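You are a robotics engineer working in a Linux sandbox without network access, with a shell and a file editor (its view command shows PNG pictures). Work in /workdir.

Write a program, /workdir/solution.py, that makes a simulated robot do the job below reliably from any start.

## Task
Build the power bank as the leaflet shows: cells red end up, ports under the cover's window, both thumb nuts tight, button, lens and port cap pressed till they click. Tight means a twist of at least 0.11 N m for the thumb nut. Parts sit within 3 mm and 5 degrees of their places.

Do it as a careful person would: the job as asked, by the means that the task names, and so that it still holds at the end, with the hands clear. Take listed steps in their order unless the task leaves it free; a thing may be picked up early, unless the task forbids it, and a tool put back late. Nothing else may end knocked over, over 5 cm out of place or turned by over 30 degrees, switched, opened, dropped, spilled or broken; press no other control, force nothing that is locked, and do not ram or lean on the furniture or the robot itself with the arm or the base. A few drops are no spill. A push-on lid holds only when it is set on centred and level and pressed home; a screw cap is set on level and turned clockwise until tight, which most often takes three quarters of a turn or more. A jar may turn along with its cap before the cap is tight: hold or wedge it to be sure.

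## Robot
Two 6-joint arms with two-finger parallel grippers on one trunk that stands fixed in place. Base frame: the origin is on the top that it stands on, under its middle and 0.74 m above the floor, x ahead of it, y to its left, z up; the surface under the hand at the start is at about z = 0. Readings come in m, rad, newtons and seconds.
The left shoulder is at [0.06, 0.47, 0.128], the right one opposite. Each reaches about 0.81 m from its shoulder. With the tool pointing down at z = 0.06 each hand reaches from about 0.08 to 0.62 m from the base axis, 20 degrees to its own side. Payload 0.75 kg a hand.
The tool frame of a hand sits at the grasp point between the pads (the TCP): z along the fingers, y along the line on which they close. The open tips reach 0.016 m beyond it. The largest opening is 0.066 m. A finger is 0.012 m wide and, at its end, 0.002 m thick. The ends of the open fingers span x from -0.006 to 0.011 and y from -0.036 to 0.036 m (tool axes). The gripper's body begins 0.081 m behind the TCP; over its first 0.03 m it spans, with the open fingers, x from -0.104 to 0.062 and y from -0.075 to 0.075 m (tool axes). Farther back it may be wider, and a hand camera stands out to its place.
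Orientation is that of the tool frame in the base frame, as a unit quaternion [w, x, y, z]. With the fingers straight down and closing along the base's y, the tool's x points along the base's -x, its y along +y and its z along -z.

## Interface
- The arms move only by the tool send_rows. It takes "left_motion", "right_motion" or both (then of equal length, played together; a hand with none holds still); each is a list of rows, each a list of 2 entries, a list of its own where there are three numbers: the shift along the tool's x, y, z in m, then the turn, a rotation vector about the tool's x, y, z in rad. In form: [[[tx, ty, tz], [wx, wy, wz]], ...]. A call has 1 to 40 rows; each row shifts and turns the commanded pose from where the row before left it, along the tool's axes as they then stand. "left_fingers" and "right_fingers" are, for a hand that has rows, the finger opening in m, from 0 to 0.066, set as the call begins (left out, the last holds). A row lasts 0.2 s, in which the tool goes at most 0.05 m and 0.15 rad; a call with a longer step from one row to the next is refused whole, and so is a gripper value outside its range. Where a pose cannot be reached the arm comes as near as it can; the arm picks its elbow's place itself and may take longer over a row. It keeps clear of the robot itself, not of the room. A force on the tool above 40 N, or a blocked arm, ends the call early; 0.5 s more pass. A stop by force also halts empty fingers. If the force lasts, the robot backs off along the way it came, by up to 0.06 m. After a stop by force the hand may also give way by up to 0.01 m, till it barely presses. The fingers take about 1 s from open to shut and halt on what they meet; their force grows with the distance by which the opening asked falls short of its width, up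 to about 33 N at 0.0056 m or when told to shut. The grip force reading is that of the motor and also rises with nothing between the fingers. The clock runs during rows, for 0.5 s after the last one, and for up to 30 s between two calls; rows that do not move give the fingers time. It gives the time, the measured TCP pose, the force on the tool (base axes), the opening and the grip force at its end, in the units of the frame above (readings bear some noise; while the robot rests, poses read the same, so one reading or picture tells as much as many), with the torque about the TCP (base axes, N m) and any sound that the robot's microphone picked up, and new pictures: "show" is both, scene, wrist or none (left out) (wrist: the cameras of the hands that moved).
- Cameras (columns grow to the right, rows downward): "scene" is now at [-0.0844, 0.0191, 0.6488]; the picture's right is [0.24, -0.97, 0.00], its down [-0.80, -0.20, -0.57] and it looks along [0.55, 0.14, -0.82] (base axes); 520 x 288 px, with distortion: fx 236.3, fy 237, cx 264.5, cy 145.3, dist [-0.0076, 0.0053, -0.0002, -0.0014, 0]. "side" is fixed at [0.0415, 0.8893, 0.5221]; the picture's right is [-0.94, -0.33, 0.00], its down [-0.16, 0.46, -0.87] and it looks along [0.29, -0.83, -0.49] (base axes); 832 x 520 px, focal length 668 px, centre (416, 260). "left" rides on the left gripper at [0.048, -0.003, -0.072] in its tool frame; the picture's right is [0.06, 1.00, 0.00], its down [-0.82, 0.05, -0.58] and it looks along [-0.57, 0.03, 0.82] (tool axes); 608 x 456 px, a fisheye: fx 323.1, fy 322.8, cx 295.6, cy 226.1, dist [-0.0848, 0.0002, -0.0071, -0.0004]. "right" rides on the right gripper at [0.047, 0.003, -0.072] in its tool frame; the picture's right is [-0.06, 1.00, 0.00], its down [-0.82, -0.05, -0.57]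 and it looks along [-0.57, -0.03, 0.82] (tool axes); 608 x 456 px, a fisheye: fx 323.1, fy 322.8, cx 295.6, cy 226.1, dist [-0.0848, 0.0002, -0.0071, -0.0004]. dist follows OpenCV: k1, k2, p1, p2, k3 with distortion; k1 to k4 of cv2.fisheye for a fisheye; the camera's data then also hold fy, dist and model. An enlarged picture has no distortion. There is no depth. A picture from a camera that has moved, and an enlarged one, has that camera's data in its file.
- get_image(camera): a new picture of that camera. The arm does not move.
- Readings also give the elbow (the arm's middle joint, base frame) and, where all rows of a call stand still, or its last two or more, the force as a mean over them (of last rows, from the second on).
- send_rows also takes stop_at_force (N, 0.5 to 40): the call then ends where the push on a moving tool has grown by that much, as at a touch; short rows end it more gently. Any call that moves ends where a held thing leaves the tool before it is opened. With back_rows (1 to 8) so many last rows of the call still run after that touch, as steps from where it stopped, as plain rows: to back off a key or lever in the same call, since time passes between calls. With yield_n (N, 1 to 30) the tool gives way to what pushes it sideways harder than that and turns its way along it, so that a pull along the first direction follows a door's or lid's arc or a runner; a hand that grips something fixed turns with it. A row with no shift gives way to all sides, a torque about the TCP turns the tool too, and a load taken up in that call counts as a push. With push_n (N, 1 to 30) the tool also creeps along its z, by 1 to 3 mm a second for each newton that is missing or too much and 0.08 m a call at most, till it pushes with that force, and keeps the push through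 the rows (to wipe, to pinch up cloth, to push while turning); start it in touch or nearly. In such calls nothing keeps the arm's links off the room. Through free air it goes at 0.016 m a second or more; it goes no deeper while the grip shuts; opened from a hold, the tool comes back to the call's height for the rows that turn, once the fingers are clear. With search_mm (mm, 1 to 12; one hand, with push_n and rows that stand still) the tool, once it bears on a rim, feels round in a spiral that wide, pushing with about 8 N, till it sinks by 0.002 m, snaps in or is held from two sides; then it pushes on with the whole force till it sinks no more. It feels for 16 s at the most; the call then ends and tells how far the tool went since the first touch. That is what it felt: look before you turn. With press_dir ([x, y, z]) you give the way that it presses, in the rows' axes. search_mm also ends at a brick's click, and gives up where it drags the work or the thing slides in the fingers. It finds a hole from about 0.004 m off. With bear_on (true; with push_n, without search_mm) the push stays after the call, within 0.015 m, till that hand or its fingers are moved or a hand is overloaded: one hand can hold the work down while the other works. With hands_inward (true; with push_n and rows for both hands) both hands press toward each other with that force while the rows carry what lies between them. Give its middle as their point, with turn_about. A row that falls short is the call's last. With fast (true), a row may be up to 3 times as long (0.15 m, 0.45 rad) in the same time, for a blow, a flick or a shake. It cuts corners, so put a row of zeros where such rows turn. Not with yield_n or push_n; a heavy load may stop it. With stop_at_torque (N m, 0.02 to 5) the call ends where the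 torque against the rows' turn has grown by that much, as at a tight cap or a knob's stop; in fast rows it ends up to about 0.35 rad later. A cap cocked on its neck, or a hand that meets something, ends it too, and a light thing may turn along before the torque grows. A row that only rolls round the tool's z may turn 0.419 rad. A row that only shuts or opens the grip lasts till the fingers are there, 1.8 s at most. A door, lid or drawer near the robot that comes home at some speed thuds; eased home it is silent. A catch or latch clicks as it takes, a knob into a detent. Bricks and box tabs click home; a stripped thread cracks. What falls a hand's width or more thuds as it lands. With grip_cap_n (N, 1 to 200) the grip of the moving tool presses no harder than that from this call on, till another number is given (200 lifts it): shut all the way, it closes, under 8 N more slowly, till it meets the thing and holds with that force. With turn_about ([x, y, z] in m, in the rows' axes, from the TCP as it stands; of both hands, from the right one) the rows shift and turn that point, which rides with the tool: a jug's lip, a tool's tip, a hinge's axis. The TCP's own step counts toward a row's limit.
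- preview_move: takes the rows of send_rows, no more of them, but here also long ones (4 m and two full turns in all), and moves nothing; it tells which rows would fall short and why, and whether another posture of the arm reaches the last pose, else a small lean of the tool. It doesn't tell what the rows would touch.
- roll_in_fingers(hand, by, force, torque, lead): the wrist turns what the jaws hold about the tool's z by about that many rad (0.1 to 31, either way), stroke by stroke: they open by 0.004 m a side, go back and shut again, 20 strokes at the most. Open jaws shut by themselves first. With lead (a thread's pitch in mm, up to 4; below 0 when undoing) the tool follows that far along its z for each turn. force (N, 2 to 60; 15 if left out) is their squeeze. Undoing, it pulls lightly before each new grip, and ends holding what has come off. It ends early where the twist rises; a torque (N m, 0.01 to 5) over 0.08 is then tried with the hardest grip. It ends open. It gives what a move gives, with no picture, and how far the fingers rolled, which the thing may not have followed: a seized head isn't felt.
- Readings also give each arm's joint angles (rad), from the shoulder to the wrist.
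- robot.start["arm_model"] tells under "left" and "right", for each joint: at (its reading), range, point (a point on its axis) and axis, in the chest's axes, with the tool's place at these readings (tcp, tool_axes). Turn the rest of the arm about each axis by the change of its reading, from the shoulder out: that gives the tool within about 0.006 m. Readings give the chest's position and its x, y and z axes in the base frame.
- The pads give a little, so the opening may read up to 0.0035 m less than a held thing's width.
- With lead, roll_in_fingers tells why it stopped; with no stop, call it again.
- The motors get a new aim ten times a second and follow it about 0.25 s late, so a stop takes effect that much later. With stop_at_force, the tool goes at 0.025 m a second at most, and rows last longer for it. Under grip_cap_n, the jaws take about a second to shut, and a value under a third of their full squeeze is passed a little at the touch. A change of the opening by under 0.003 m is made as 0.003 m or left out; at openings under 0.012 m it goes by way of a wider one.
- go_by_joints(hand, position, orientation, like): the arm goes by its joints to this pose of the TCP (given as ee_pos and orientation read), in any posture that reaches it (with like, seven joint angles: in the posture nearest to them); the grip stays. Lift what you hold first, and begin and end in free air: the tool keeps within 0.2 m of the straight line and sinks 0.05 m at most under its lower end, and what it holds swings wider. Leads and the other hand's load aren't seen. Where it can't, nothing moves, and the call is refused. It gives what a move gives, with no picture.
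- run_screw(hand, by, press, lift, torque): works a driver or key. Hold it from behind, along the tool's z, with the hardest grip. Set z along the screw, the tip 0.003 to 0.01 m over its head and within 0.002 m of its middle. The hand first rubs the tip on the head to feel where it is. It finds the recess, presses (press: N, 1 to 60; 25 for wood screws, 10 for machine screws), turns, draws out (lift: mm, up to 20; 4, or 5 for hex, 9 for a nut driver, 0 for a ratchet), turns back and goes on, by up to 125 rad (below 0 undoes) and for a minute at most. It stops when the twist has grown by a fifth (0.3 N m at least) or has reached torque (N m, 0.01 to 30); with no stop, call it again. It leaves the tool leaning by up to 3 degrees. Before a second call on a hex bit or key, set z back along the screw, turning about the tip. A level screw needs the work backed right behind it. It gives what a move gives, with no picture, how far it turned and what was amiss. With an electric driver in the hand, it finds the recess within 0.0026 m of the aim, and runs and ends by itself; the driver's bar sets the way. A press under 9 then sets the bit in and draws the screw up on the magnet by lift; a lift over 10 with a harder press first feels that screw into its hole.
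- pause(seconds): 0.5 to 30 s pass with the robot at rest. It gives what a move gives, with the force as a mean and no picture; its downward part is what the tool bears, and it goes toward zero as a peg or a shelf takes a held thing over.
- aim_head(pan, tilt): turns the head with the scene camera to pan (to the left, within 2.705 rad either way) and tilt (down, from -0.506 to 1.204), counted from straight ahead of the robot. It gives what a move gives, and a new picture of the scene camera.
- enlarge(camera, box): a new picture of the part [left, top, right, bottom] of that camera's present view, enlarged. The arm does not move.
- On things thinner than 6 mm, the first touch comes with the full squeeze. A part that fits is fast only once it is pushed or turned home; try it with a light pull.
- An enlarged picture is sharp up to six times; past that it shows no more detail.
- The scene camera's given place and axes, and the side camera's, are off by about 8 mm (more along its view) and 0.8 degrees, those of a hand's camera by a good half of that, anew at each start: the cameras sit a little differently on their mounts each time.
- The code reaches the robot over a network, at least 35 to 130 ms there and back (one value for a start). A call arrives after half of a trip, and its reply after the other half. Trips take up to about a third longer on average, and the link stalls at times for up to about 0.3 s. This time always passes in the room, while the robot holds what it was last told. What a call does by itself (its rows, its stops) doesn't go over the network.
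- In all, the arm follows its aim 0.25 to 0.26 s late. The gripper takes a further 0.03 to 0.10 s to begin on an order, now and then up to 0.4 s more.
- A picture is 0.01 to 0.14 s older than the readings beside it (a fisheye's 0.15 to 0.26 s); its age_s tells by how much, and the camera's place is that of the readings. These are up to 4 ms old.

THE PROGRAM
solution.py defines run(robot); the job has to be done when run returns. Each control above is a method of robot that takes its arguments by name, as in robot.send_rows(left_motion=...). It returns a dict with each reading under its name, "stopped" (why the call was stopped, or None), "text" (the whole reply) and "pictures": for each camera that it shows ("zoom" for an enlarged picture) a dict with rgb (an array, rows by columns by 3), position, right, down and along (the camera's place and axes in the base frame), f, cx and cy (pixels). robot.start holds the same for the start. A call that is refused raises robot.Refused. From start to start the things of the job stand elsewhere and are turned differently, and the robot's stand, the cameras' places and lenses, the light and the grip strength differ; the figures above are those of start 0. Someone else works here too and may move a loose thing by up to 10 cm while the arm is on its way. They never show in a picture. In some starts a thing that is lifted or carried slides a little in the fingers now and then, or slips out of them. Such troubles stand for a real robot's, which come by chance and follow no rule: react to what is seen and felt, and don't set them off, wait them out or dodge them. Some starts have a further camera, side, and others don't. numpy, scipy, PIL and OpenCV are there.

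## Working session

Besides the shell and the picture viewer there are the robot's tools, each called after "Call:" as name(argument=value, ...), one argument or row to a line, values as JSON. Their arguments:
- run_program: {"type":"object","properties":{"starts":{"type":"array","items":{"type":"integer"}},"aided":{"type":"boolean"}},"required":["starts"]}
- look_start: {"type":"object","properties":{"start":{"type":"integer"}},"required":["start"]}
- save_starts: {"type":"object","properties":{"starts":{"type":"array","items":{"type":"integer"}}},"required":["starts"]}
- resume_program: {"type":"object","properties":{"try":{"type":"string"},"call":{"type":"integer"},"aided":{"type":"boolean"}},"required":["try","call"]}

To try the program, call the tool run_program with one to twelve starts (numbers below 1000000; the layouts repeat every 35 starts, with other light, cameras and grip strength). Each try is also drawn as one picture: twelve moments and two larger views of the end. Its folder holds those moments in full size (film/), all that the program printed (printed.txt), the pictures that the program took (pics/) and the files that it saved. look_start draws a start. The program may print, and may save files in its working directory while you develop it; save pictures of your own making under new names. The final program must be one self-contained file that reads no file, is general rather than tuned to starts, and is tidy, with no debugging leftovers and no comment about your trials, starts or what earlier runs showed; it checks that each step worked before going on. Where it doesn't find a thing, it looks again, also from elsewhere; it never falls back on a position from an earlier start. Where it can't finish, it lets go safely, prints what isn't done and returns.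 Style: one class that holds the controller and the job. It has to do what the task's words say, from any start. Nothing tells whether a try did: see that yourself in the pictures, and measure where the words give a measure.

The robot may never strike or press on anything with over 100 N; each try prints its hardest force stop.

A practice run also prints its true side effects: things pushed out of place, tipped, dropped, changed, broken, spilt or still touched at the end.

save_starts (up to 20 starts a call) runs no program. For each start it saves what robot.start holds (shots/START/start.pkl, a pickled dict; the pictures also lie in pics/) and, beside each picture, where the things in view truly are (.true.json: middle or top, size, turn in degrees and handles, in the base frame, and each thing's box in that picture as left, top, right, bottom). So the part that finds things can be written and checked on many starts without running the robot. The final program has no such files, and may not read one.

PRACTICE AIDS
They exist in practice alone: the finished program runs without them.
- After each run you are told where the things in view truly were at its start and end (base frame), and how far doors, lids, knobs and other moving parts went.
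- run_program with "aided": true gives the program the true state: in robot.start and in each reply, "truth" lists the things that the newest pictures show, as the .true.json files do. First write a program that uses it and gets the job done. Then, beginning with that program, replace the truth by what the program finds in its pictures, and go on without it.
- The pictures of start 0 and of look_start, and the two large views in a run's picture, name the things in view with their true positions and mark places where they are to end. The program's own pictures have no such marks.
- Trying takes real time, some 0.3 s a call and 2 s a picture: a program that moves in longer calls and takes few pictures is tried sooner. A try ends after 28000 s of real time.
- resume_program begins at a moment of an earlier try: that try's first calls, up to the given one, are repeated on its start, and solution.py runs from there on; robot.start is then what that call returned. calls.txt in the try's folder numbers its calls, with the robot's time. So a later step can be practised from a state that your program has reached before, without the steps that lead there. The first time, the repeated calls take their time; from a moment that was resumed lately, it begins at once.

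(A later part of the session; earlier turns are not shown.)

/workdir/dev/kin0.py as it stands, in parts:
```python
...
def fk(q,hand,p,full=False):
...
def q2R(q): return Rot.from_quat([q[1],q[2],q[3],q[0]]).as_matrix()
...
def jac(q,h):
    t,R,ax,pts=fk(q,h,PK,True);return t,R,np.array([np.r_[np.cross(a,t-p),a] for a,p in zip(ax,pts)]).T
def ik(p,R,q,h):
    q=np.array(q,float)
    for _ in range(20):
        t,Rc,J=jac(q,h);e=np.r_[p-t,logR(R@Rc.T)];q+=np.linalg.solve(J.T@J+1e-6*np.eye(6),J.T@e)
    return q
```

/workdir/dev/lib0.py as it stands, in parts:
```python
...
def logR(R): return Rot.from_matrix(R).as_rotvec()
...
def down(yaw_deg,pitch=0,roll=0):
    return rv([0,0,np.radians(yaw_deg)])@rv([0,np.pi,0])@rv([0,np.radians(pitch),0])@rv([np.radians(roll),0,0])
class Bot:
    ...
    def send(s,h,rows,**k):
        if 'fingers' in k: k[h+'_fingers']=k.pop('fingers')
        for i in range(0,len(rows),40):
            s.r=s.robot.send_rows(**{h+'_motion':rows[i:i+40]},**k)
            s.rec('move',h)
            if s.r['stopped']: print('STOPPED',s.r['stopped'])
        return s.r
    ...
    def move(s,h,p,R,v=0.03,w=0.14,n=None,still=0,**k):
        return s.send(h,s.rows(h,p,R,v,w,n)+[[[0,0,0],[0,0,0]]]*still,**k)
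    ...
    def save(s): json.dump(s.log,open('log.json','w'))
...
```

View /workdir/tmp/a.jpg

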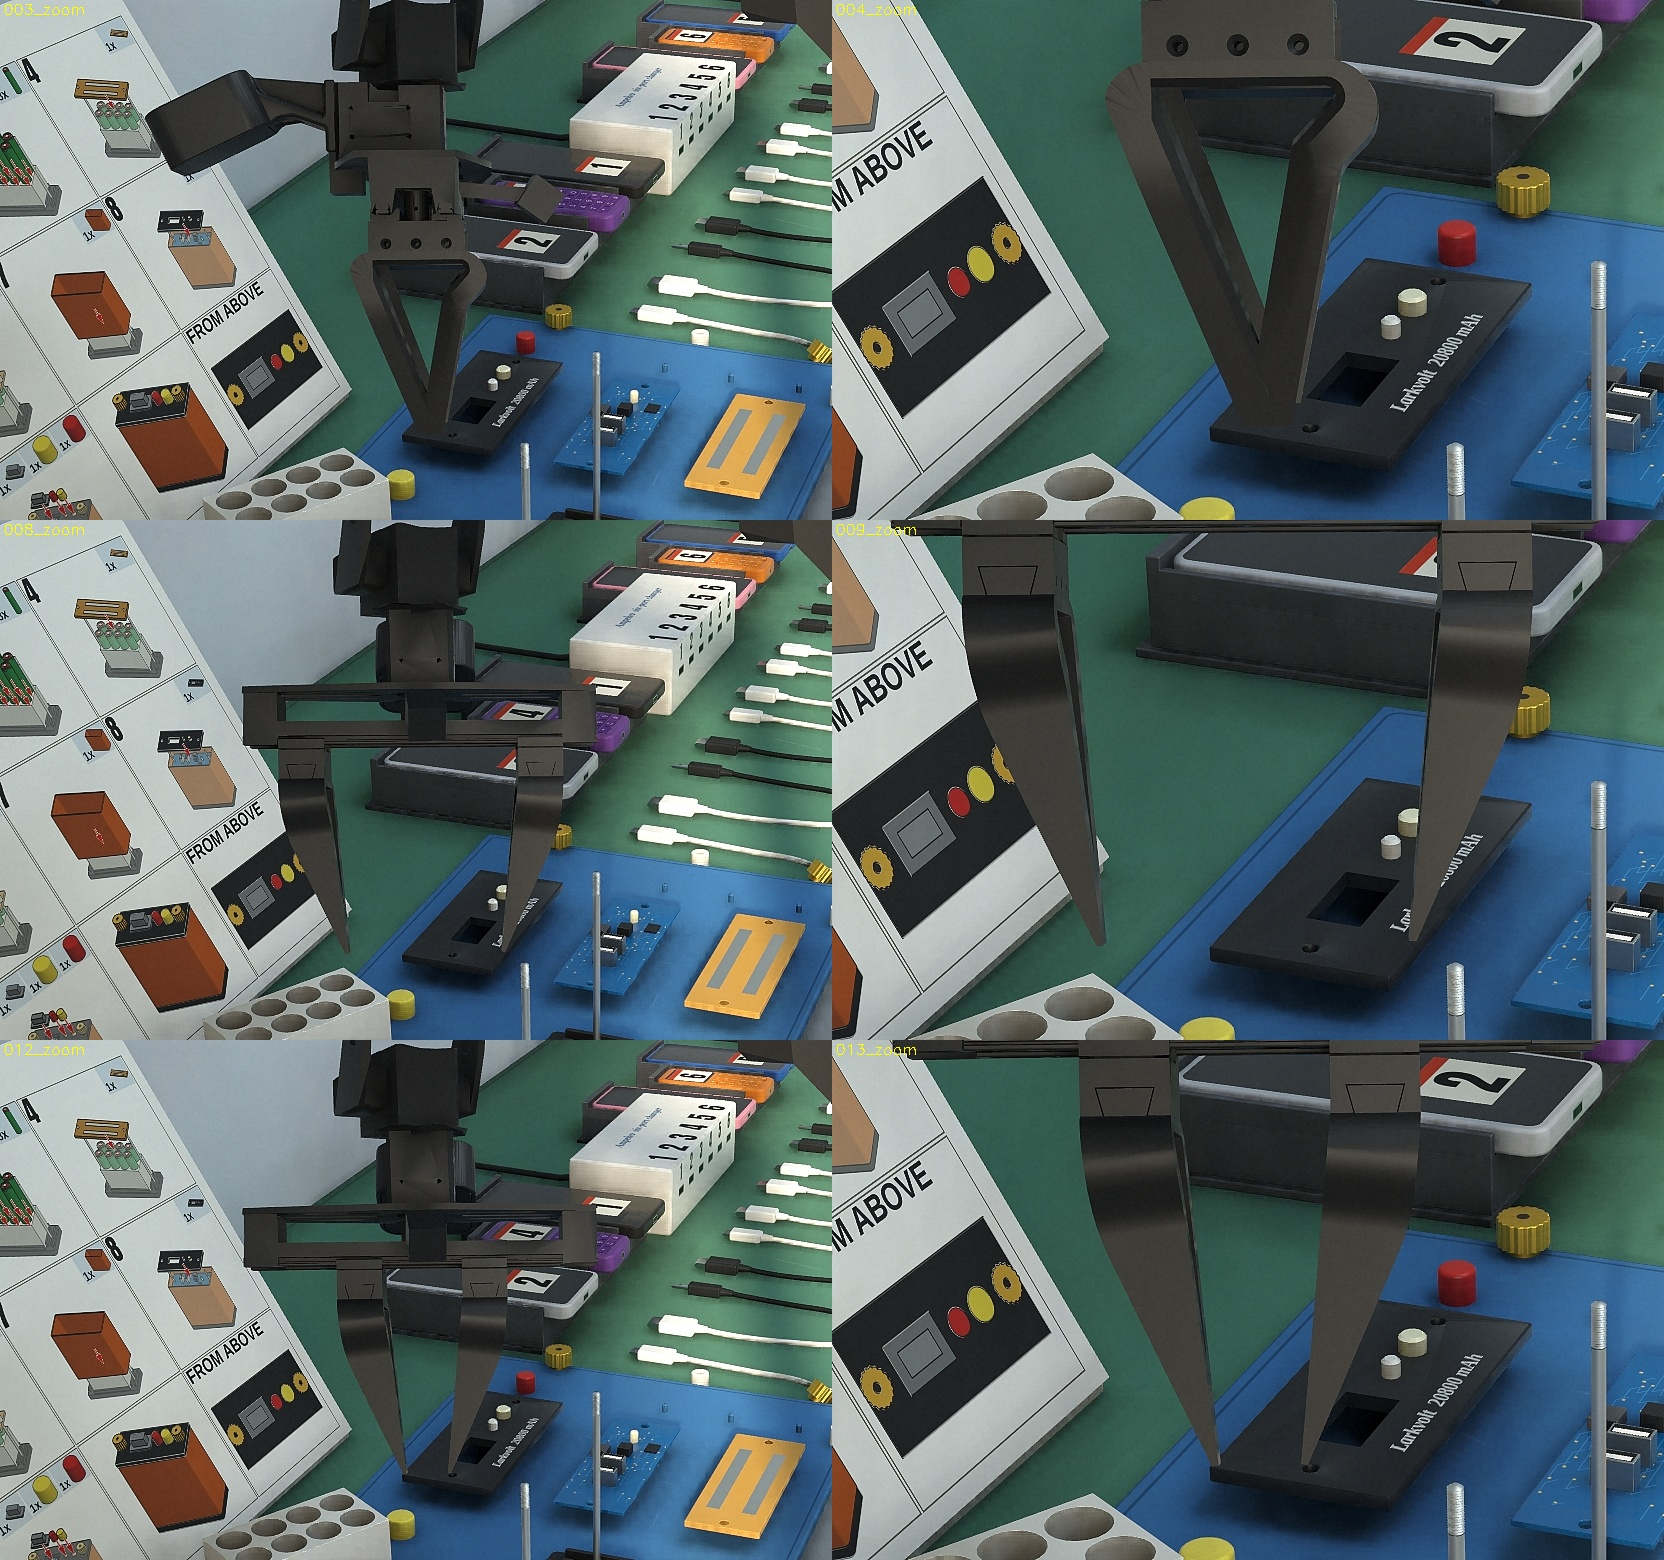

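```bash
cd /workdir; cat >> dev/t4.py <<'E'
for j in (1,2):
    S=[l for l in L if l['j']==j];Q=np.array([qest(l)-q0 for l in S])*1000
    print(Q.T)
E
python3 dev/t4.py | tail -12
cat > solution.py <<'E'
import sys; sys.path.insert(0,'/workdir/dev')
from lib0 import *
import kin0
def run(robot):
    b=Bot(robot);rng=np.random.default_rng(0)
    b.move('right',[0.28,-0.25,0.25],down(0))
    h='left';b.move(h,[0.308,0.17,0.2],down(-90),still=3)
    q0=kin0.ik(*b.cmd[h],np.delete(b.r[h+'_joint angles'],2),h)
    def path(qs,tag):
        rows=[]
        for q in qs: rows+=b.rows(h,*kin0.fk(q,h,kin0.PK),n=1)
        b.send(h,rows);b.log[-1].update(j=tag,qc=qs[-1].tolist())
    A=np.array([1,0,1,1,1,1])*0.001
    for tag,seq in (('a',[20,-16,12,-9,7,-5,3,0]),('b',[12,-9,6,0]),('c',[-30,-20,-10,0]),('d',[-20,-20,0]),('e',[14,14,-9,-9,5,5,0]),('f',[-24,-18,-13,-9,-6,-4,-2,0])):
        for k in range(10):
            q=q0+A*rng.uniform(-6,6,6)
            path([q+A*s for s in seq],tag)
            if k==9:
                for i in range(3): path([q],tag+'w')
    b.save()
E
cat > dev/t5.py <<'E'
import sys;sys.path.insert(0,'/workdir/dev')
from kin0 import *
import glob
np.set_printoptions(linewidth=220,suppress=True,precision=1)
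def qest(l,h='left'):
    q0=np.delete(l[h+'_joint angles'],2);t,R,J=jac(q0,h);e=np.r_[l[h+'_ee_pos']-t,logR(q2R(l[h+'_orientation'])@R.T)];W=np.r_[[1/.0001]*3,[1/.0006]*3]
    M=J*W[:,None];return q0+np.linalg.solve(M.T@M+np.eye(6)/.0006**2,M.T@(e*W))
for run in sys.argv[1:]:
  L=[l for l in json.load(open(run+'/log.json')) if 'j' in l]
  for tag in dict.fromkeys(l['j'] for l in L):
    S=[l for l in L if l['j']==tag];Q=np.array([qest(l)-l['qc'] for l in S])*1000;P=np.array([np.array(l['left_ee_pos'])-l['cmd'][0] for l in S])*1000
    print(tag,'mean',Q.mean(0),'sd',Q.std(0),'pos',P.mean(0),np.round(P.std(0),2).tolist())
E
```

```text
[[ 1.5  1.6  1.7  2.4  2.4  2.9  2.6  2.6  2.5  2.5  2.5  2.6  2.6  2.6  2.6  2.9  2.5  2.9  2.1  2.2  1.8  1.7  1.4  1.5  1.9  1.8  2.2  2.2]
 [14.9 14.7 14.6 14.5 14.4 14.5 13.9 14.2 14.  13.9 13.9 14.  13.8 13.7 13.2 13.  12.9 12.3 12.2 10.   5.8  5.4  4.3  4.2  3.8  3.3  3.2  3.5]
 [ 1.8  1.8  2.1  2.2  2.1  2.3  2.7  2.2  2.3  2.2  1.9  1.2  1.1  0.6  1.   0.8  0.3  0.2 -0.3 -0.3 -1.4 -1.5 -0.8 -0.9  0.1  0.2  0.3 -0.6]
 [-4.7 -4.6 -4.6 -5.1 -5.1 -6.  -4.9 -4.9 -5.  -5.  -4.9 -4.8 -4.8 -4.1 -4.1 -4.9 -4.  -4.8 -3.7 -3.8 -3.1 -3.1 -3.  -3.1 -5.  -4.1 -4.2 -4.2]
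 [-1.7 -1.6 -1.5 -1.5 -1.4 -3.3 -0.1  0.8  1.5  1.6  3.6  4.   4.1  0.7  0.4  0.7  3.3  3.8  3.8  3.5  5.8  6.1  3.4  0.9  0.4 -0.2 -0.1  0.5]
 [ 4.7  4.8  4.8  6.2  6.2  6.5  6.3  6.3  6.3  6.3  6.3  6.3  6.3  6.3  6.3  6.5  6.2  6.4  6.   6.   5.8  5.8  7.   7.1  3.2  3.1  4.3  4.3]]
[[  2.6   3.    3.    2.6   2.6   1.2   1.2   1.1   0.7   0.7   0.8   0.5   1.    0.8   0.4   0.8   2.3   2.2   2.1   2.2   2.3   2.    2.    1.7   1.6   1.8   1.6   1.4]
 [  3.5   3.4   3.3   3.4   3.2   2.9   3.4   3.4   3.3   3.1   3.1   3.4   3.1   3.2   3.1   3.    3.3   3.1   3.5   3.2   3.5   3.6   3.6   3.7   3.7   3.2   3.3   3. ]
 [ -0.6   3.7   4.1   5.8   6.1  13.4  15.9  16.2  16.3  15.8  14.6   9.3   5.4   0.9   0.5  -1.6  -3.   -7.6 -12.9 -13.4 -18.5 -18.8 -18.8 -12.3 -10.4  -5.6  -5.2  -4.9]
 [ -4.6  -5.2  -5.2  -3.9  -3.9  -4.3  -4.1  -4.2  -3.4  -3.4  -3.3  -2.9  -2.7  -3.   -2.2  -4.5  -5.4  -5.7  -4.9  -4.9  -4.7  -3.8  -3.8  -4.8  -4.7  -4.7  -6.5  -6.5]
 [  0.5   0.2   0.3   3.6   3.7   2.5   2.5   2.5   2.6   3.9   4.3   3.1   3.8   4.2   4.2   3.5   4.2   3.9   4.9   4.2   3.9   3.8   3.8  -0.7  -1.1  -4.8  -0.8   0.1]
 [  4.6   4.8   4.8   5.2   5.3   3.6   3.6   3.5   3.3   3.3   3.3   3.1   3.4   3.3   3.1   4.4   5.1   5.1   5.    5.1   5.1   4.9   4.9   4.8   4.8   4.9   4.8   7.1]]
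```

Call:
run_program(
  starts=[0,1],
)

```text
start 0: the program ran to its end; ended at 123 s after 80 calls; force stops 0; side effects: none; picture: runs/007_start0/film.png
truly, at the start (base frame, m): cell cage middle [0.456, 0.183, 0.028], turned -122.0 degrees; cell middle [0.264, 0.478, 0.041], turned 172.0 degrees; cell middle [0.248, 0.39, 0.041], turned -90.0 degrees; cell middle [0.248, 0.34, 0.041], turned -90.0 degrees; cell middle [0.248, 0.29, 0.041], turned -90.0 degrees; cell middle [0.3, 0.44, 0.041], turned -90.0 degrees; cell middle [0.3, 0.39, 0.041], turned -90.0 degrees; cell middle [0.3, 0.34, 0.041], turned -90.0 degrees; cell middle [0.3, 0.29, 0.041], turned -90.0 degrees; contact plate middle [0.251, 0.01, 0.022], turned -90.0 degrees; spacer middle [0.325, -0.149, 0.006], turned -97.0 degrees; spacer middle [0.215, -0.084, 0.014], turned 175.0 degrees; charger board middle [0.331, 0.01, 0.026], turned -90.0 degrees; orange case middle [0.413, 0.405, 0.054], turned -90.0 degrees; top cover middle [0.418, 0.01, 0.026], turned -90.0 degrees; thumb nut middle [0.241, -0.15, 0.009], turned -64.0 degrees
truly, at the end (base frame, m): cell cage middle [0.456, 0.183, 0.028], turned -122.0 degrees; cell middle [0.264, 0.478, 0.041], turned 172.0 degrees; cell middle [0.248, 0.39, 0.041], turned -90.0 degrees; cell middle [0.248, 0.34, 0.041], turned -90.0 degrees; cell middle [0.248, 0.29, 0.041], turned -90.0 degrees; cell middle [0.3, 0.44, 0.041], turned -90.0 degrees; cell middle [0.3, 0.39, 0.041], turned -90.0 degrees; cell middle [0.3, 0.34, 0.041], turned -90.0 degrees; cell middle [0.3, 0.29, 0.041], turned -90.0 degrees; contact plate middle [0.251, 0.01, 0.022], turned -90.0 degrees; spacer middle [0.325, -0.149, 0.006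], turned -97.0 degrees; spacer middle [0.215, -0.084, 0.014], turned 175.0 degrees; charger board middle [0.331, 0.01, 0.026], turned -90.0 degrees; orange case middle [0.413, 0.405, 0.054], turned -90.0 degrees; top cover middle [0.418, 0.01, 0.026], turned -90.0 degrees; thumb nut middle [0.241, -0.15, 0.009], turned -64.0 degrees

start 1: the program ran to its end; ended at 125 s after 80 calls; force stops 0; side effects: none; picture: runs/007_start1/film.png
truly, at the start (base frame, m): cell cage middle [0.454, 0.25, 0.028], turned 118.0 degrees; cell middle [0.229, 0.468, 0.041], turned -143.0 degrees; cell middle [0.248, 0.39, 0.041], turned -90.0 degrees; cell middle [0.248, 0.34, 0.041], turned -90.0 degrees; cell middle [0.248, 0.29, 0.041], turned -90.0 degrees; cell middle [0.3, 0.44, 0.041], turned -90.0 degrees; cell middle [0.3, 0.39, 0.041], turned -90.0 degrees; cell middle [0.3, 0.34, 0.041], turned -90.0 degrees; cell middle [0.3, 0.29, 0.041], turned -90.0 degrees; contact plate middle [0.251, 0.01, 0.022], turned -90.0 degrees; spacer middle [0.212, -0.12, 0.014], turned 58.0 degrees; spacer middle [0.26, -0.106, 0.014], turned -40.0 degrees; charger board middle [0.331, 0.01, 0.026], turned -90.0 degrees; orange case middle [0.413, 0.405, 0.054], turned -90.0 degrees; top cover middle [0.418, 0.01, 0.026], turned -90.0 degrees; thumb nut middle [0.308, -0.15, 0.007], turned -61.0 degrees
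truly, at the end (base frame, m): cell cage middle [0.454, 0.25, 0.028], turned 118.0 degrees; cell middle [0.229, 0.468, 0.041], turned -143.0 degrees; cell middle [0.248, 0.39, 0.041], turned -90.0 degrees; cell middle [0.248, 0.34, 0.041], turned -90.0 degrees; cell middle [0.248, 0.29, 0.041], turned -90.0 degrees; cell middle [0.3, 0.44, 0.041], turned -90.0 degrees; cell middle [0.3, 0.39, 0.041], turned -90.0 degrees; cell middle [0.3, 0.34, 0.041], turned -90.0 degrees; cell middle [0.3, 0.29, 0.041], turned -90.0 degrees; contact plate middle [0.251, 0.01, 0.022], turned -90.0 degrees; spacer middle [0.212, -0.12, 0.014], turned 58.0 degrees; spacer middle [0.26, -0.106, 0.014], turned -40.0 degrees; charger board middle [0.331, 0.01, 0.026], turned -90.0 degrees; orange case middle [0.413, 0.405, 0.054], turned -90.0 degrees; top cover middle [0.418, 0.01, 0.026], turned -90.0 degrees; thumb nut middle [0.308, -0.15, 0.007], turned -61.0 degrees
```

```bash
cd /workdir; python3 dev/t5.py runs/007*
```

```text
a mean [ 2.9 -5.   2.2 -3.4  1.7  2.2] sd [1.4 1.8 3.  1.3 1.8 2.8] pos [-1.1  0.6  1.3] [0.66, 0.58, 0.91]
aw mean [ 4.1 -3.   4.3 -4.7  1.9  5. ] sd [0.2 0.1 0.1 0.4 0.3 0.1] pos [-1.5  0.7 -0.1] [0.05, 0.08, 0.05]
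b mean [ 4.2 -1.8  3.3 -2.3  3.2  6. ] sd [1.4 0.4 2.8 1.4 1.5 2.2] pos [-1.9  0.4 -0.3] [0.44, 0.66, 0.73]
bw mean [ 3.8 -1.1 -0.7 -2.6  5.2  3.5] sd [0.1 0.1 0.1 0.  0.1 0. ] pos [-1.4  0.1  0.6] [0.05, 0.0, 0.08]
c mean [-0.3 -1.  -6.7 -6.9 -2.7  0.8] sd [2.1 0.2 3.5 2.5 2.7 2.8] pos [ 2.4 -0.6  2.4] [0.46, 0.5, 1.07]
cw mean [-1.8 -1.  -8.6 -5.   0.5 -0.2] sd [0.1 0.2 0.7 0.4 0.4 0. ] pos [ 2.4 -0.3  2.9] [0.09, 0.05, 0.16]
d mean [-1.3  0.1 -8.9 -7.1 -0.7 -1.6] sd [1.6 0.6 3.2 1.9 3.3 2. ] pos [ 2.8 -0.4  2.6] [0.53, 0.45, 1.06]
dw mean [ 2.8  0.5 -4.2 -8.4  2.1  3.3] sd [0.3 0.1 0.2 0.1 0.  0.1] pos [ 0.7 -0.   1. ] [0.19, 0.05, 0.08]
e mean [ 3.8  1.3 -1.7 -2.1  5.9  4.8] sd [1.  0.5 2.6 1.5 1.6 2.7] pos [-1.3 -0.1 -0. ] [0.39, 0.59, 0.76]
ew mean [ 5.   1.9 -1.7 -4.6  5.2  8.3] sd [0.1 0.1 0.1 0.4 0.  0.1] pos [-1.1 -0.2 -0.3] [0.0, 0.05, 0.0]
f mean [-1.8  2.2 -8.  -6.5 -3.3 -2. ] sd [1.4 0.3 2.3 2.2 3.4 2.5] pos [ 3.2 -0.7  1.5] [0.56, 0.57, 0.69]
fw mean [ 0.3  2.7 -5.5 -9.7 -8.7  1.6] sd [0.1 0.  0.3 0.  0.  0. ] pos [ 3.3 -1.3  0.5] [0.08, 0.05, 0.12]
a mean [ 4.   0.3  1.4 -8.4  1.5  4. ] sd [1.5 1.  2.1 0.8 1.9 2. ] pos [-0.3  0.5 -0.6] [0.51, 0.45, 0.78]
aw mean [ 5.   1.4  4.1 -7.  -1.1  7.2] sd [0.1 0.2 0.4 0.  0.3 0. ] pos [-0.9  0.2 -1.7] [0.05, 0.0, 0.05]
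b mean [ 4.8  2.3  3.  -6.6  1.   6.9] sd [1.3 0.3 1.8 1.5 2.1 2.5] pos [-0.9  0.2 -1.8] [0.5, 0.55, 0.59]
bw mean [ 4.6  2.6  0.9 -7.3 -0.7  8. ] sd [0.  0.1 0.1 0.  0.1 0. ] pos [-0.2 -0.3 -1.3] [0.05, 0.05, 0.05]
c mean [  1.3   3.6  -6.5 -11.1  -3.4   3. ] sd [1.  0.6 2.1 1.1 2.6 2.4] pos [ 2.8 -0.8  0.5] [0.38, 0.22, 0.76]
cw mean [  3.3   3.3   0.2 -12.   -5.9   2.2] sd [0.3 0.  0.3 0.4 0.  0.1] pos [ 1.7 -0.3 -1.4] [0.12, 0.05, 0.12]
d mean [  1.    3.9  -7.  -11.1  -3.3   2.3] sd [1.  0.3 2.4 1.  2.1 2.2] pos [ 2.9 -0.8  0.6] [0.37, 0.33, 0.67]
dw mean [-0.2  4.3 -4.4 -9.2 -1.1  0.2] sd [0.3 0.3 0.2 0.9 0.5 0.5] pos [ 2.5  0.1 -0.4] [0.08, 0.05, 0.16]
e mean [ 5.5  4.7 -1.6 -6.9  3.6  6.8] sd [1.3 0.7 1.  1.8 1.5 3.3] pos [-0.6 -0.4 -1.4] [0.33, 0.29, 0.43]
ew mean [ 4.2  5.  -1.7 -3.   1.5  4.9] sd [0.1 0.1 0.2 0.  0.  0. ] pos [-0.5 -1.  -1.4] [0.08, 0.05, 0.05]
f mean [ -0.7   6.1  -7.1 -11.   -4.2   0.4] sd [1.  0.4 1.6 1.6 1.5 2.3] pos [ 3.6 -0.7 -0.3] [0.35, 0.43, 0.44]
fw mean [-0.9  7.  -8.  -9.3 -4.7 -1.9] sd [0.1 0.  0.3 0.1 0.  0.1] pos [ 3.7 -1.1 -0.4] [0.12, 0.05, 0.12]
```

```bash
cd /workdir; ls; ls dev runs; wc -l dev/*.py; cat dev/lib0.py; cat dev/vis0.py
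```

```text
dev
pics
runs
shots
solution.py
start0
tmp
dev:
__pycache__
ba.py
ba2.py
kin0.py
kin1.py
lib0.py
mont.py
t1.py
t2.py
t3.py
t4.py
t5.py
vis0.py

runs:
003_start0
004_start0
005_start0
005_start1
006_start0
007_start0
007_start1
   48 dev/ba.py
   44 dev/ba2.py
   37 dev/kin0.py
   26 dev/kin1.py
   43 dev/lib0.py
   15 dev/mont.py
   10 dev/t1.py
   19 dev/t2.py
    8 dev/t3.py
   16 dev/t4.py
   12 dev/t5.py
  100 dev/vis0.py
  378 total
import numpy as np, json, time, cv2
from scipy.spatial.transform import Rotation as Rot
def rv(v): return Rot.from_rotvec(np.asarray(v,float)).as_matrix()
def logR(R): return Rot.from_matrix(R).as_rotvec()
def q2R(q): return Rot.from_quat([q[1],q[2],q[3],q[0]]).as_matrix()
def R2q(R):
    q=Rot.from_matrix(R).as_quat(); return [float(q[3]),float(q[0]),float(q[1]),float(q[2])]
def down(yaw_deg,pitch=0,roll=0):
    return rv([0,0,np.radians(yaw_deg)])@rv([0,np.pi,0])@rv([0,np.radians(pitch),0])@rv([np.radians(roll),0,0])
class Bot:
    def __init__(s,robot):
        s.robot=robot; s.r=robot.start; s.cmd={h:s.pose(h) for h in('left','right')}; s.log=[]; s.n=0
    def pose(s,h): return np.array(s.r[h+'_ee_pos']),q2R(s.r[h+'_orientation'])
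    def rows(s,h,p,R,v=0.03,w=0.14,n=None):
        p0,R0=s.cmd[h]; d=np.array(p)-p0; a=logR(R0.T@R)
        n=n or max(1,int(np.ceil(max(np.linalg.norm(d)/v,np.linalg.norm(a)/w))))
        rows=[];Rc=R0
        for i in range(n):
            rows.append([(Rc.T@d/n).tolist(),(a/n).tolist()]); Rc=Rc@rv(a/n)
        s.cmd[h]=(np.array(p,float),R)
        return rows
    def send(s,h,rows,**k):
        if 'fingers' in k: k[h+'_fingers']=k.pop('fingers')
        for i in range(0,len(rows),40):
            s.r=s.robot.send_rows(**{h+'_motion':rows[i:i+40]},**k)
            s.rec('move',h)
            if s.r['stopped']: print('STOPPED',s.r['stopped'])
        return s.r
    def rec(s,kind,h,**k):
        s.log.append(dict(kind=kind,hand=h,cmd=[s.cmd[h][0].tolist(),s.cmd[h][1].tolist()],**{a:b for a,b in s.r.items() if a.startswith(h) or a=='clock'},**k))
    def move(s,h,p,R,v=0.03,w=0.14,n=None,still=0,**k):
        return s.send(h,s.rows(h,p,R,v,w,n)+[[[0,0,0],[0,0,0]]]*still,**k)
    def pic(s,cam,box=None):
        r=s.robot.get_image(camera=cam) if box is None else s.robot.enlarge(camera=cam,box=[int(b) for b in box])
        s.n+=1
        if cam in('left','right'): s.rec('pic',cam,n=s.n,box=None if box is None else [int(b) for b in box])
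        return list(r['pictures'].values())[0]
    def save(s): json.dump(s.log,open('log.json','w'))
def fish(pic,P):
    P=np.atleast_2d(P)-pic['position']; c=np.stack([P@pic['right'],P@pic['down'],P@pic['along']],1)
    r=np.hypot(c[:,0],c[:,1]); t=np.arctan2(r,c[:,2]); k=pic['dist']
    d=t*(1+k[0]*t**2+k[1]*t**4+k[2]*t**6+k[3]*t**8)/np.maximum(r,1e-9)
    return np.stack([pic['f']*d*c[:,0]+pic['cx'],pic['fy']*d*c[:,1]+pic['cy']],1)
import numpy as np, cv2, json
from scipy.spatial.transform import Rotation as Rot
def rv(v): return Rot.from_rotvec(np.asarray(v,float)).as_matrix()
def logR(R): return Rot.from_matrix(R).as_rotvec()
class View:
        d=json.load(open(path[:-4]+'.json')); s.d=d; s.bgr=cv2.imread(path); s.img=s.bgr[...,::-1].astype(np.float32)
        M=np.array([d['right'],d['down'],d['along']]).T; u,_,v=np.linalg.svd(M); s.R=u@v; s.t=np.array(d['position'])
        s.R0,s.t0=s.R.copy(),s.t.copy(); s.f=np.array([d['f'],d.get('fy',d['f'])]); s.c=np.array([d['cx'],d['cy']]); s.model=d.get('model'); s.k=d.get('dist')
        s.sm=cv2.GaussianBlur(s.img,(0,0),0.7)
    def proj(s,P,R=None,t=None):
        R=s.R if R is None else R; t=s.t if t is None else t
        c=(np.atleast_2d(P)-t)@R
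        if s.model=='fisheye':
            r=np.hypot(c[:,0],c[:,1]); a=np.arctan2(r,c[:,2]); k=s.k; a2=a*a
            a=np.minimum(a,1.35);a2=a*a
            xy=c[:,:2]*(a*(1+a2*(k[0]+a2*(k[1]+a2*(k[2]+a2*k[3]))))/np.maximum(r,1e-9))[:,None]
        else:
            xy=c[:,:2]/np.maximum(c[:,2:],1e-3)
            if s.model=='radial':
                k=s.k;x,y=xy.T;r2=x*x+y*y;g=1+k[0]*r2+k[1]*r2*r2
                xy=np.stack([x*g+2*k[2]*x*y+k[3]*(r2+2*x*x),y*g+k[2]*(r2+2*y*y)+2*k[3]*x*y],1)
        return xy*s.f+s.c-0.5
    def ray(s,uv):
        xy=(np.atleast_2d(uv)+0.5-s.c)/s.f
        if s.model=='fisheye':
            d=np.hypot(*xy.T); a=d.copy();k=s.k
            for _ in range(20): a2=a*a; a=d/(1+a2*(k[0]+a2*(k[1]+a2*(k[2]+a2*k[3]))))
            c=np.c_[xy*(np.sin(a)/np.maximum(d,1e-9))[:,None],np.cos(a)]
        else: c=np.c_[xy,np.ones(len(xy))]
        return c/np.linalg.norm(c,axis=1)[:,None]@s.R.T
    def onz(s,uv,z):
        r=s.ray(uv); return s.t+r*((z-s.t[2])/r[:,2])[:,None]
    def ortho(s,o,ex,ey,w,h,res):
        u,v=np.meshgrid(np.arange(w)-w/2,np.arange(h)-h/2); P=np.array(o)+res*(u.reshape(-1,1)*np.array(ex)+v.reshape(-1,1)*np.array(ey))
        uv=s.proj(P).astype(np.float32).reshape(h,w,2); return cv2.remap(s.bgr,uv[...,0],uv[...,1],cv2.INTER_CUBIC)
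def samp(img,uv):
    sh=uv.shape[:-1]; m=uv.reshape(sh[0],-1,2).astype(np.float32)
    return cv2.remap(img,m[...,0],m[...,1],cv2.INTER_LINEAR,borderMode=cv2.BORDER_REPLICATE).reshape(*sh,-1)
def rect(c,a,b,w,step=0.003):
    out=[]
    for ax,(h,o) in enumerate(((a,b),(b,a))):
        n=max(2,int(h/step))
        for sg in(1,-1):
            for x in (np.arange(n)+.5)/n*h*.94-h*.47:
                P=np.array(c,float);P[ax]+=x;P[1-ax]+=sg*o/2;T=np.zeros(3);T[ax]=1;N=np.zeros(3);N[1-ax]=-sg
                out.append(np.r_[P,T,N,w])
    return np.array(out)
def circ(c,r,w,n=16,angs=None):
    a=np.arange(n)*2*np.pi/n if angs is None else np.radians(angs); e=np.c_[np.cos(a),np.sin(a),0*a]
    return np.c_[np.array(c)+r*e,np.c_[-e[:,1],e[:,0],0*a],-e,np.tile(w,(len(a),1))]
def normals(v,E):
    p=v.proj(E[:,:3]);t=v.proj(E[:,:3]+1e-4*E[:,3:6])-p;q=v.proj(E[:,:3]+1e-4*E[:,6:9])-p
    n=np.c_[-t[:,1],t[:,0]];n/=np.linalg.norm(n,axis=1)[:,None]+1e-12;n*=np.sign((n*q).sum(1))[:,None]
    h,w=v.img.shape[:2];ok=(p[:,0]>4)&(p[:,0]<w-5)&(p[:,1]>4)&(p[:,1]<h-5)&((E[:,:3]-v.t)@v.R[:,2]>0.02)
    return p,n,ok
def search(v,E,rad,thr=6):
    p,n,ok=normals(v,E); s=np.arange(-rad-1,rad+1.01,0.5)
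    f=(samp(v.sm,p[:,None]+s[None,:,None]*n[:,None])*E[:,None,9:12]).sum(2)
    g=(f[:,4:]-f[:,:-4]);sc=s[2:-2]; i=np.clip(np.argmax(g*np.exp(-.5*(sc/rad)**2),1),1,len(sc)-2);j=np.arange(len(E))
    a,b,c=g[j,i-1],g[j,i],g[j,i+1]; ok&=(b>thr)&(b>=a)&(b>=c)
    d=sc[i]+0.25*(a-c)/np.minimum(a-2*b+c,-1e-6)
    return p+d[:,None]*n,n,ok
def coarse(v,E,rad,step=2):
    p,n,ok=normals(v,E);p,n,W=p[ok],n[ok],E[ok,9:12]
    sm=cv2.GaussianBlur(v.img,(0,0),step*.7)
    g=np.arange(-rad,rad+1,step);D=np.stack(np.meshgrid(g,g),-1).reshape(-1,2)
    a=samp(sm,(p+n*step)[:,None]+D[None]);b=samp(sm,(p-n*step)[:,None]+D[None])
    sc=np.clip(((a-b)*W[:,None]).sum(2),-25,25).mean(0);d=D[sc.argmax()]
    m=p.mean(0);r0,r1=v.ray([m+d])[0],v.ray([m])[0];v.R=rv(np.cross(r0,r1))@v.R
def fit(views,E,rads=(8,5,3,2,2),prior=(0.02,0.1)):
    for rad in rads:
        obs=[search(v,E,rad*min(1.5,v.f[0]/323)) for v in views];x=np.zeros(6);R,t=views[0].R,views[0].t
        def res(x): return np.concatenate([((v.proj(E[ok,:3],rv(x[3:])@R,t+x[:3])-q[ok])*n[ok]).sum(1) for v,(q,n,ok) in zip(views,obs)])
        for it in range(4):
            r=res(x);J=np.stack([(res(x+1e-6*e)-r)/1e-6 for e in np.eye(6)],1);w=1/(1+(r/(rad/4))**2)
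            H=J.T@(J*w[:,None])+np.diag([prior[0]**-2]*3+[prior[1]**-2]*3);x=x-np.linalg.solve(H,J.T@(w*r))
        r=res(x)
        for v in views: v.R,v.t=rv(x[3:])@R,t+x[:3]
    return len(r),np.median(abs(r)),np.sqrt(np.diag(np.linalg.inv(H)))*0.5
def draw(v,E,scale=1):
    p,n,ok=normals(v,E);im=cv2.resize(v.bgr,None,fx=scale,fy=scale,interpolation=cv2.INTER_CUBIC)
    for q in p[ok]: cv2.circle(im,tuple(np.round(((q+.5)*scale-.5)*8).astype(int)),8,(255,0,255),-1,cv2.LINE_AA,3)
    return im
def score(v,E,step=1.0):
    p,n,ok=normals(v,E);a=samp(v.sm,(p+n*step)[:,None]);b=samp(v.sm,(p-n*step)[:,None])
    return (np.clip(((a-b)*E[:,None,9:12]).sum(2)[:,0],-25,25)*ok).sum()
def multi(v,E,rad=40,step=2,K=8):
    p,n,ok=normals(v,E);p,n,W=p[ok],n[ok],E[ok,9:12]
    sm=cv2.GaussianBlur(v.img,(0,0),step*1.0)
    g=np.arange(-rad,rad+1,step);D=np.stack(np.meshgrid(g,g),-1).reshape(-1,2)
    a=samp(sm,(p+n*step*1.5)[:,None]+D[None]);b=samp(sm,(p-n*step*1.5)[:,None]+D[None])
    sc=np.clip(((a-b)*W[:,None]).sum(2),-25,25).mean(0).reshape(len(g),-1).astype(np.float32)
    pk=np.flatnonzero((sc==cv2.dilate(sc,np.ones((5,5)))).ravel());pk=pk[np.argsort(-sc.ravel()[pk])][:K]
    R,t=v.R,v.t;best=None
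    for d in D[pk]:
        v.R,v.t=R,t;m=p.mean(0);r0,r1=v.ray([m+d])[0],v.ray([m])[0];v.R=rv(np.cross(r0,r1))@v.R
        fit([v],E,rads=(12,10,8,5,3,2),prior=(0.003,0.1));s=score(v,E)
        if best is None or s>best[0]: best=(s,v.R,v.t)
    v.R,v.t=best[1:];return best[0]
```

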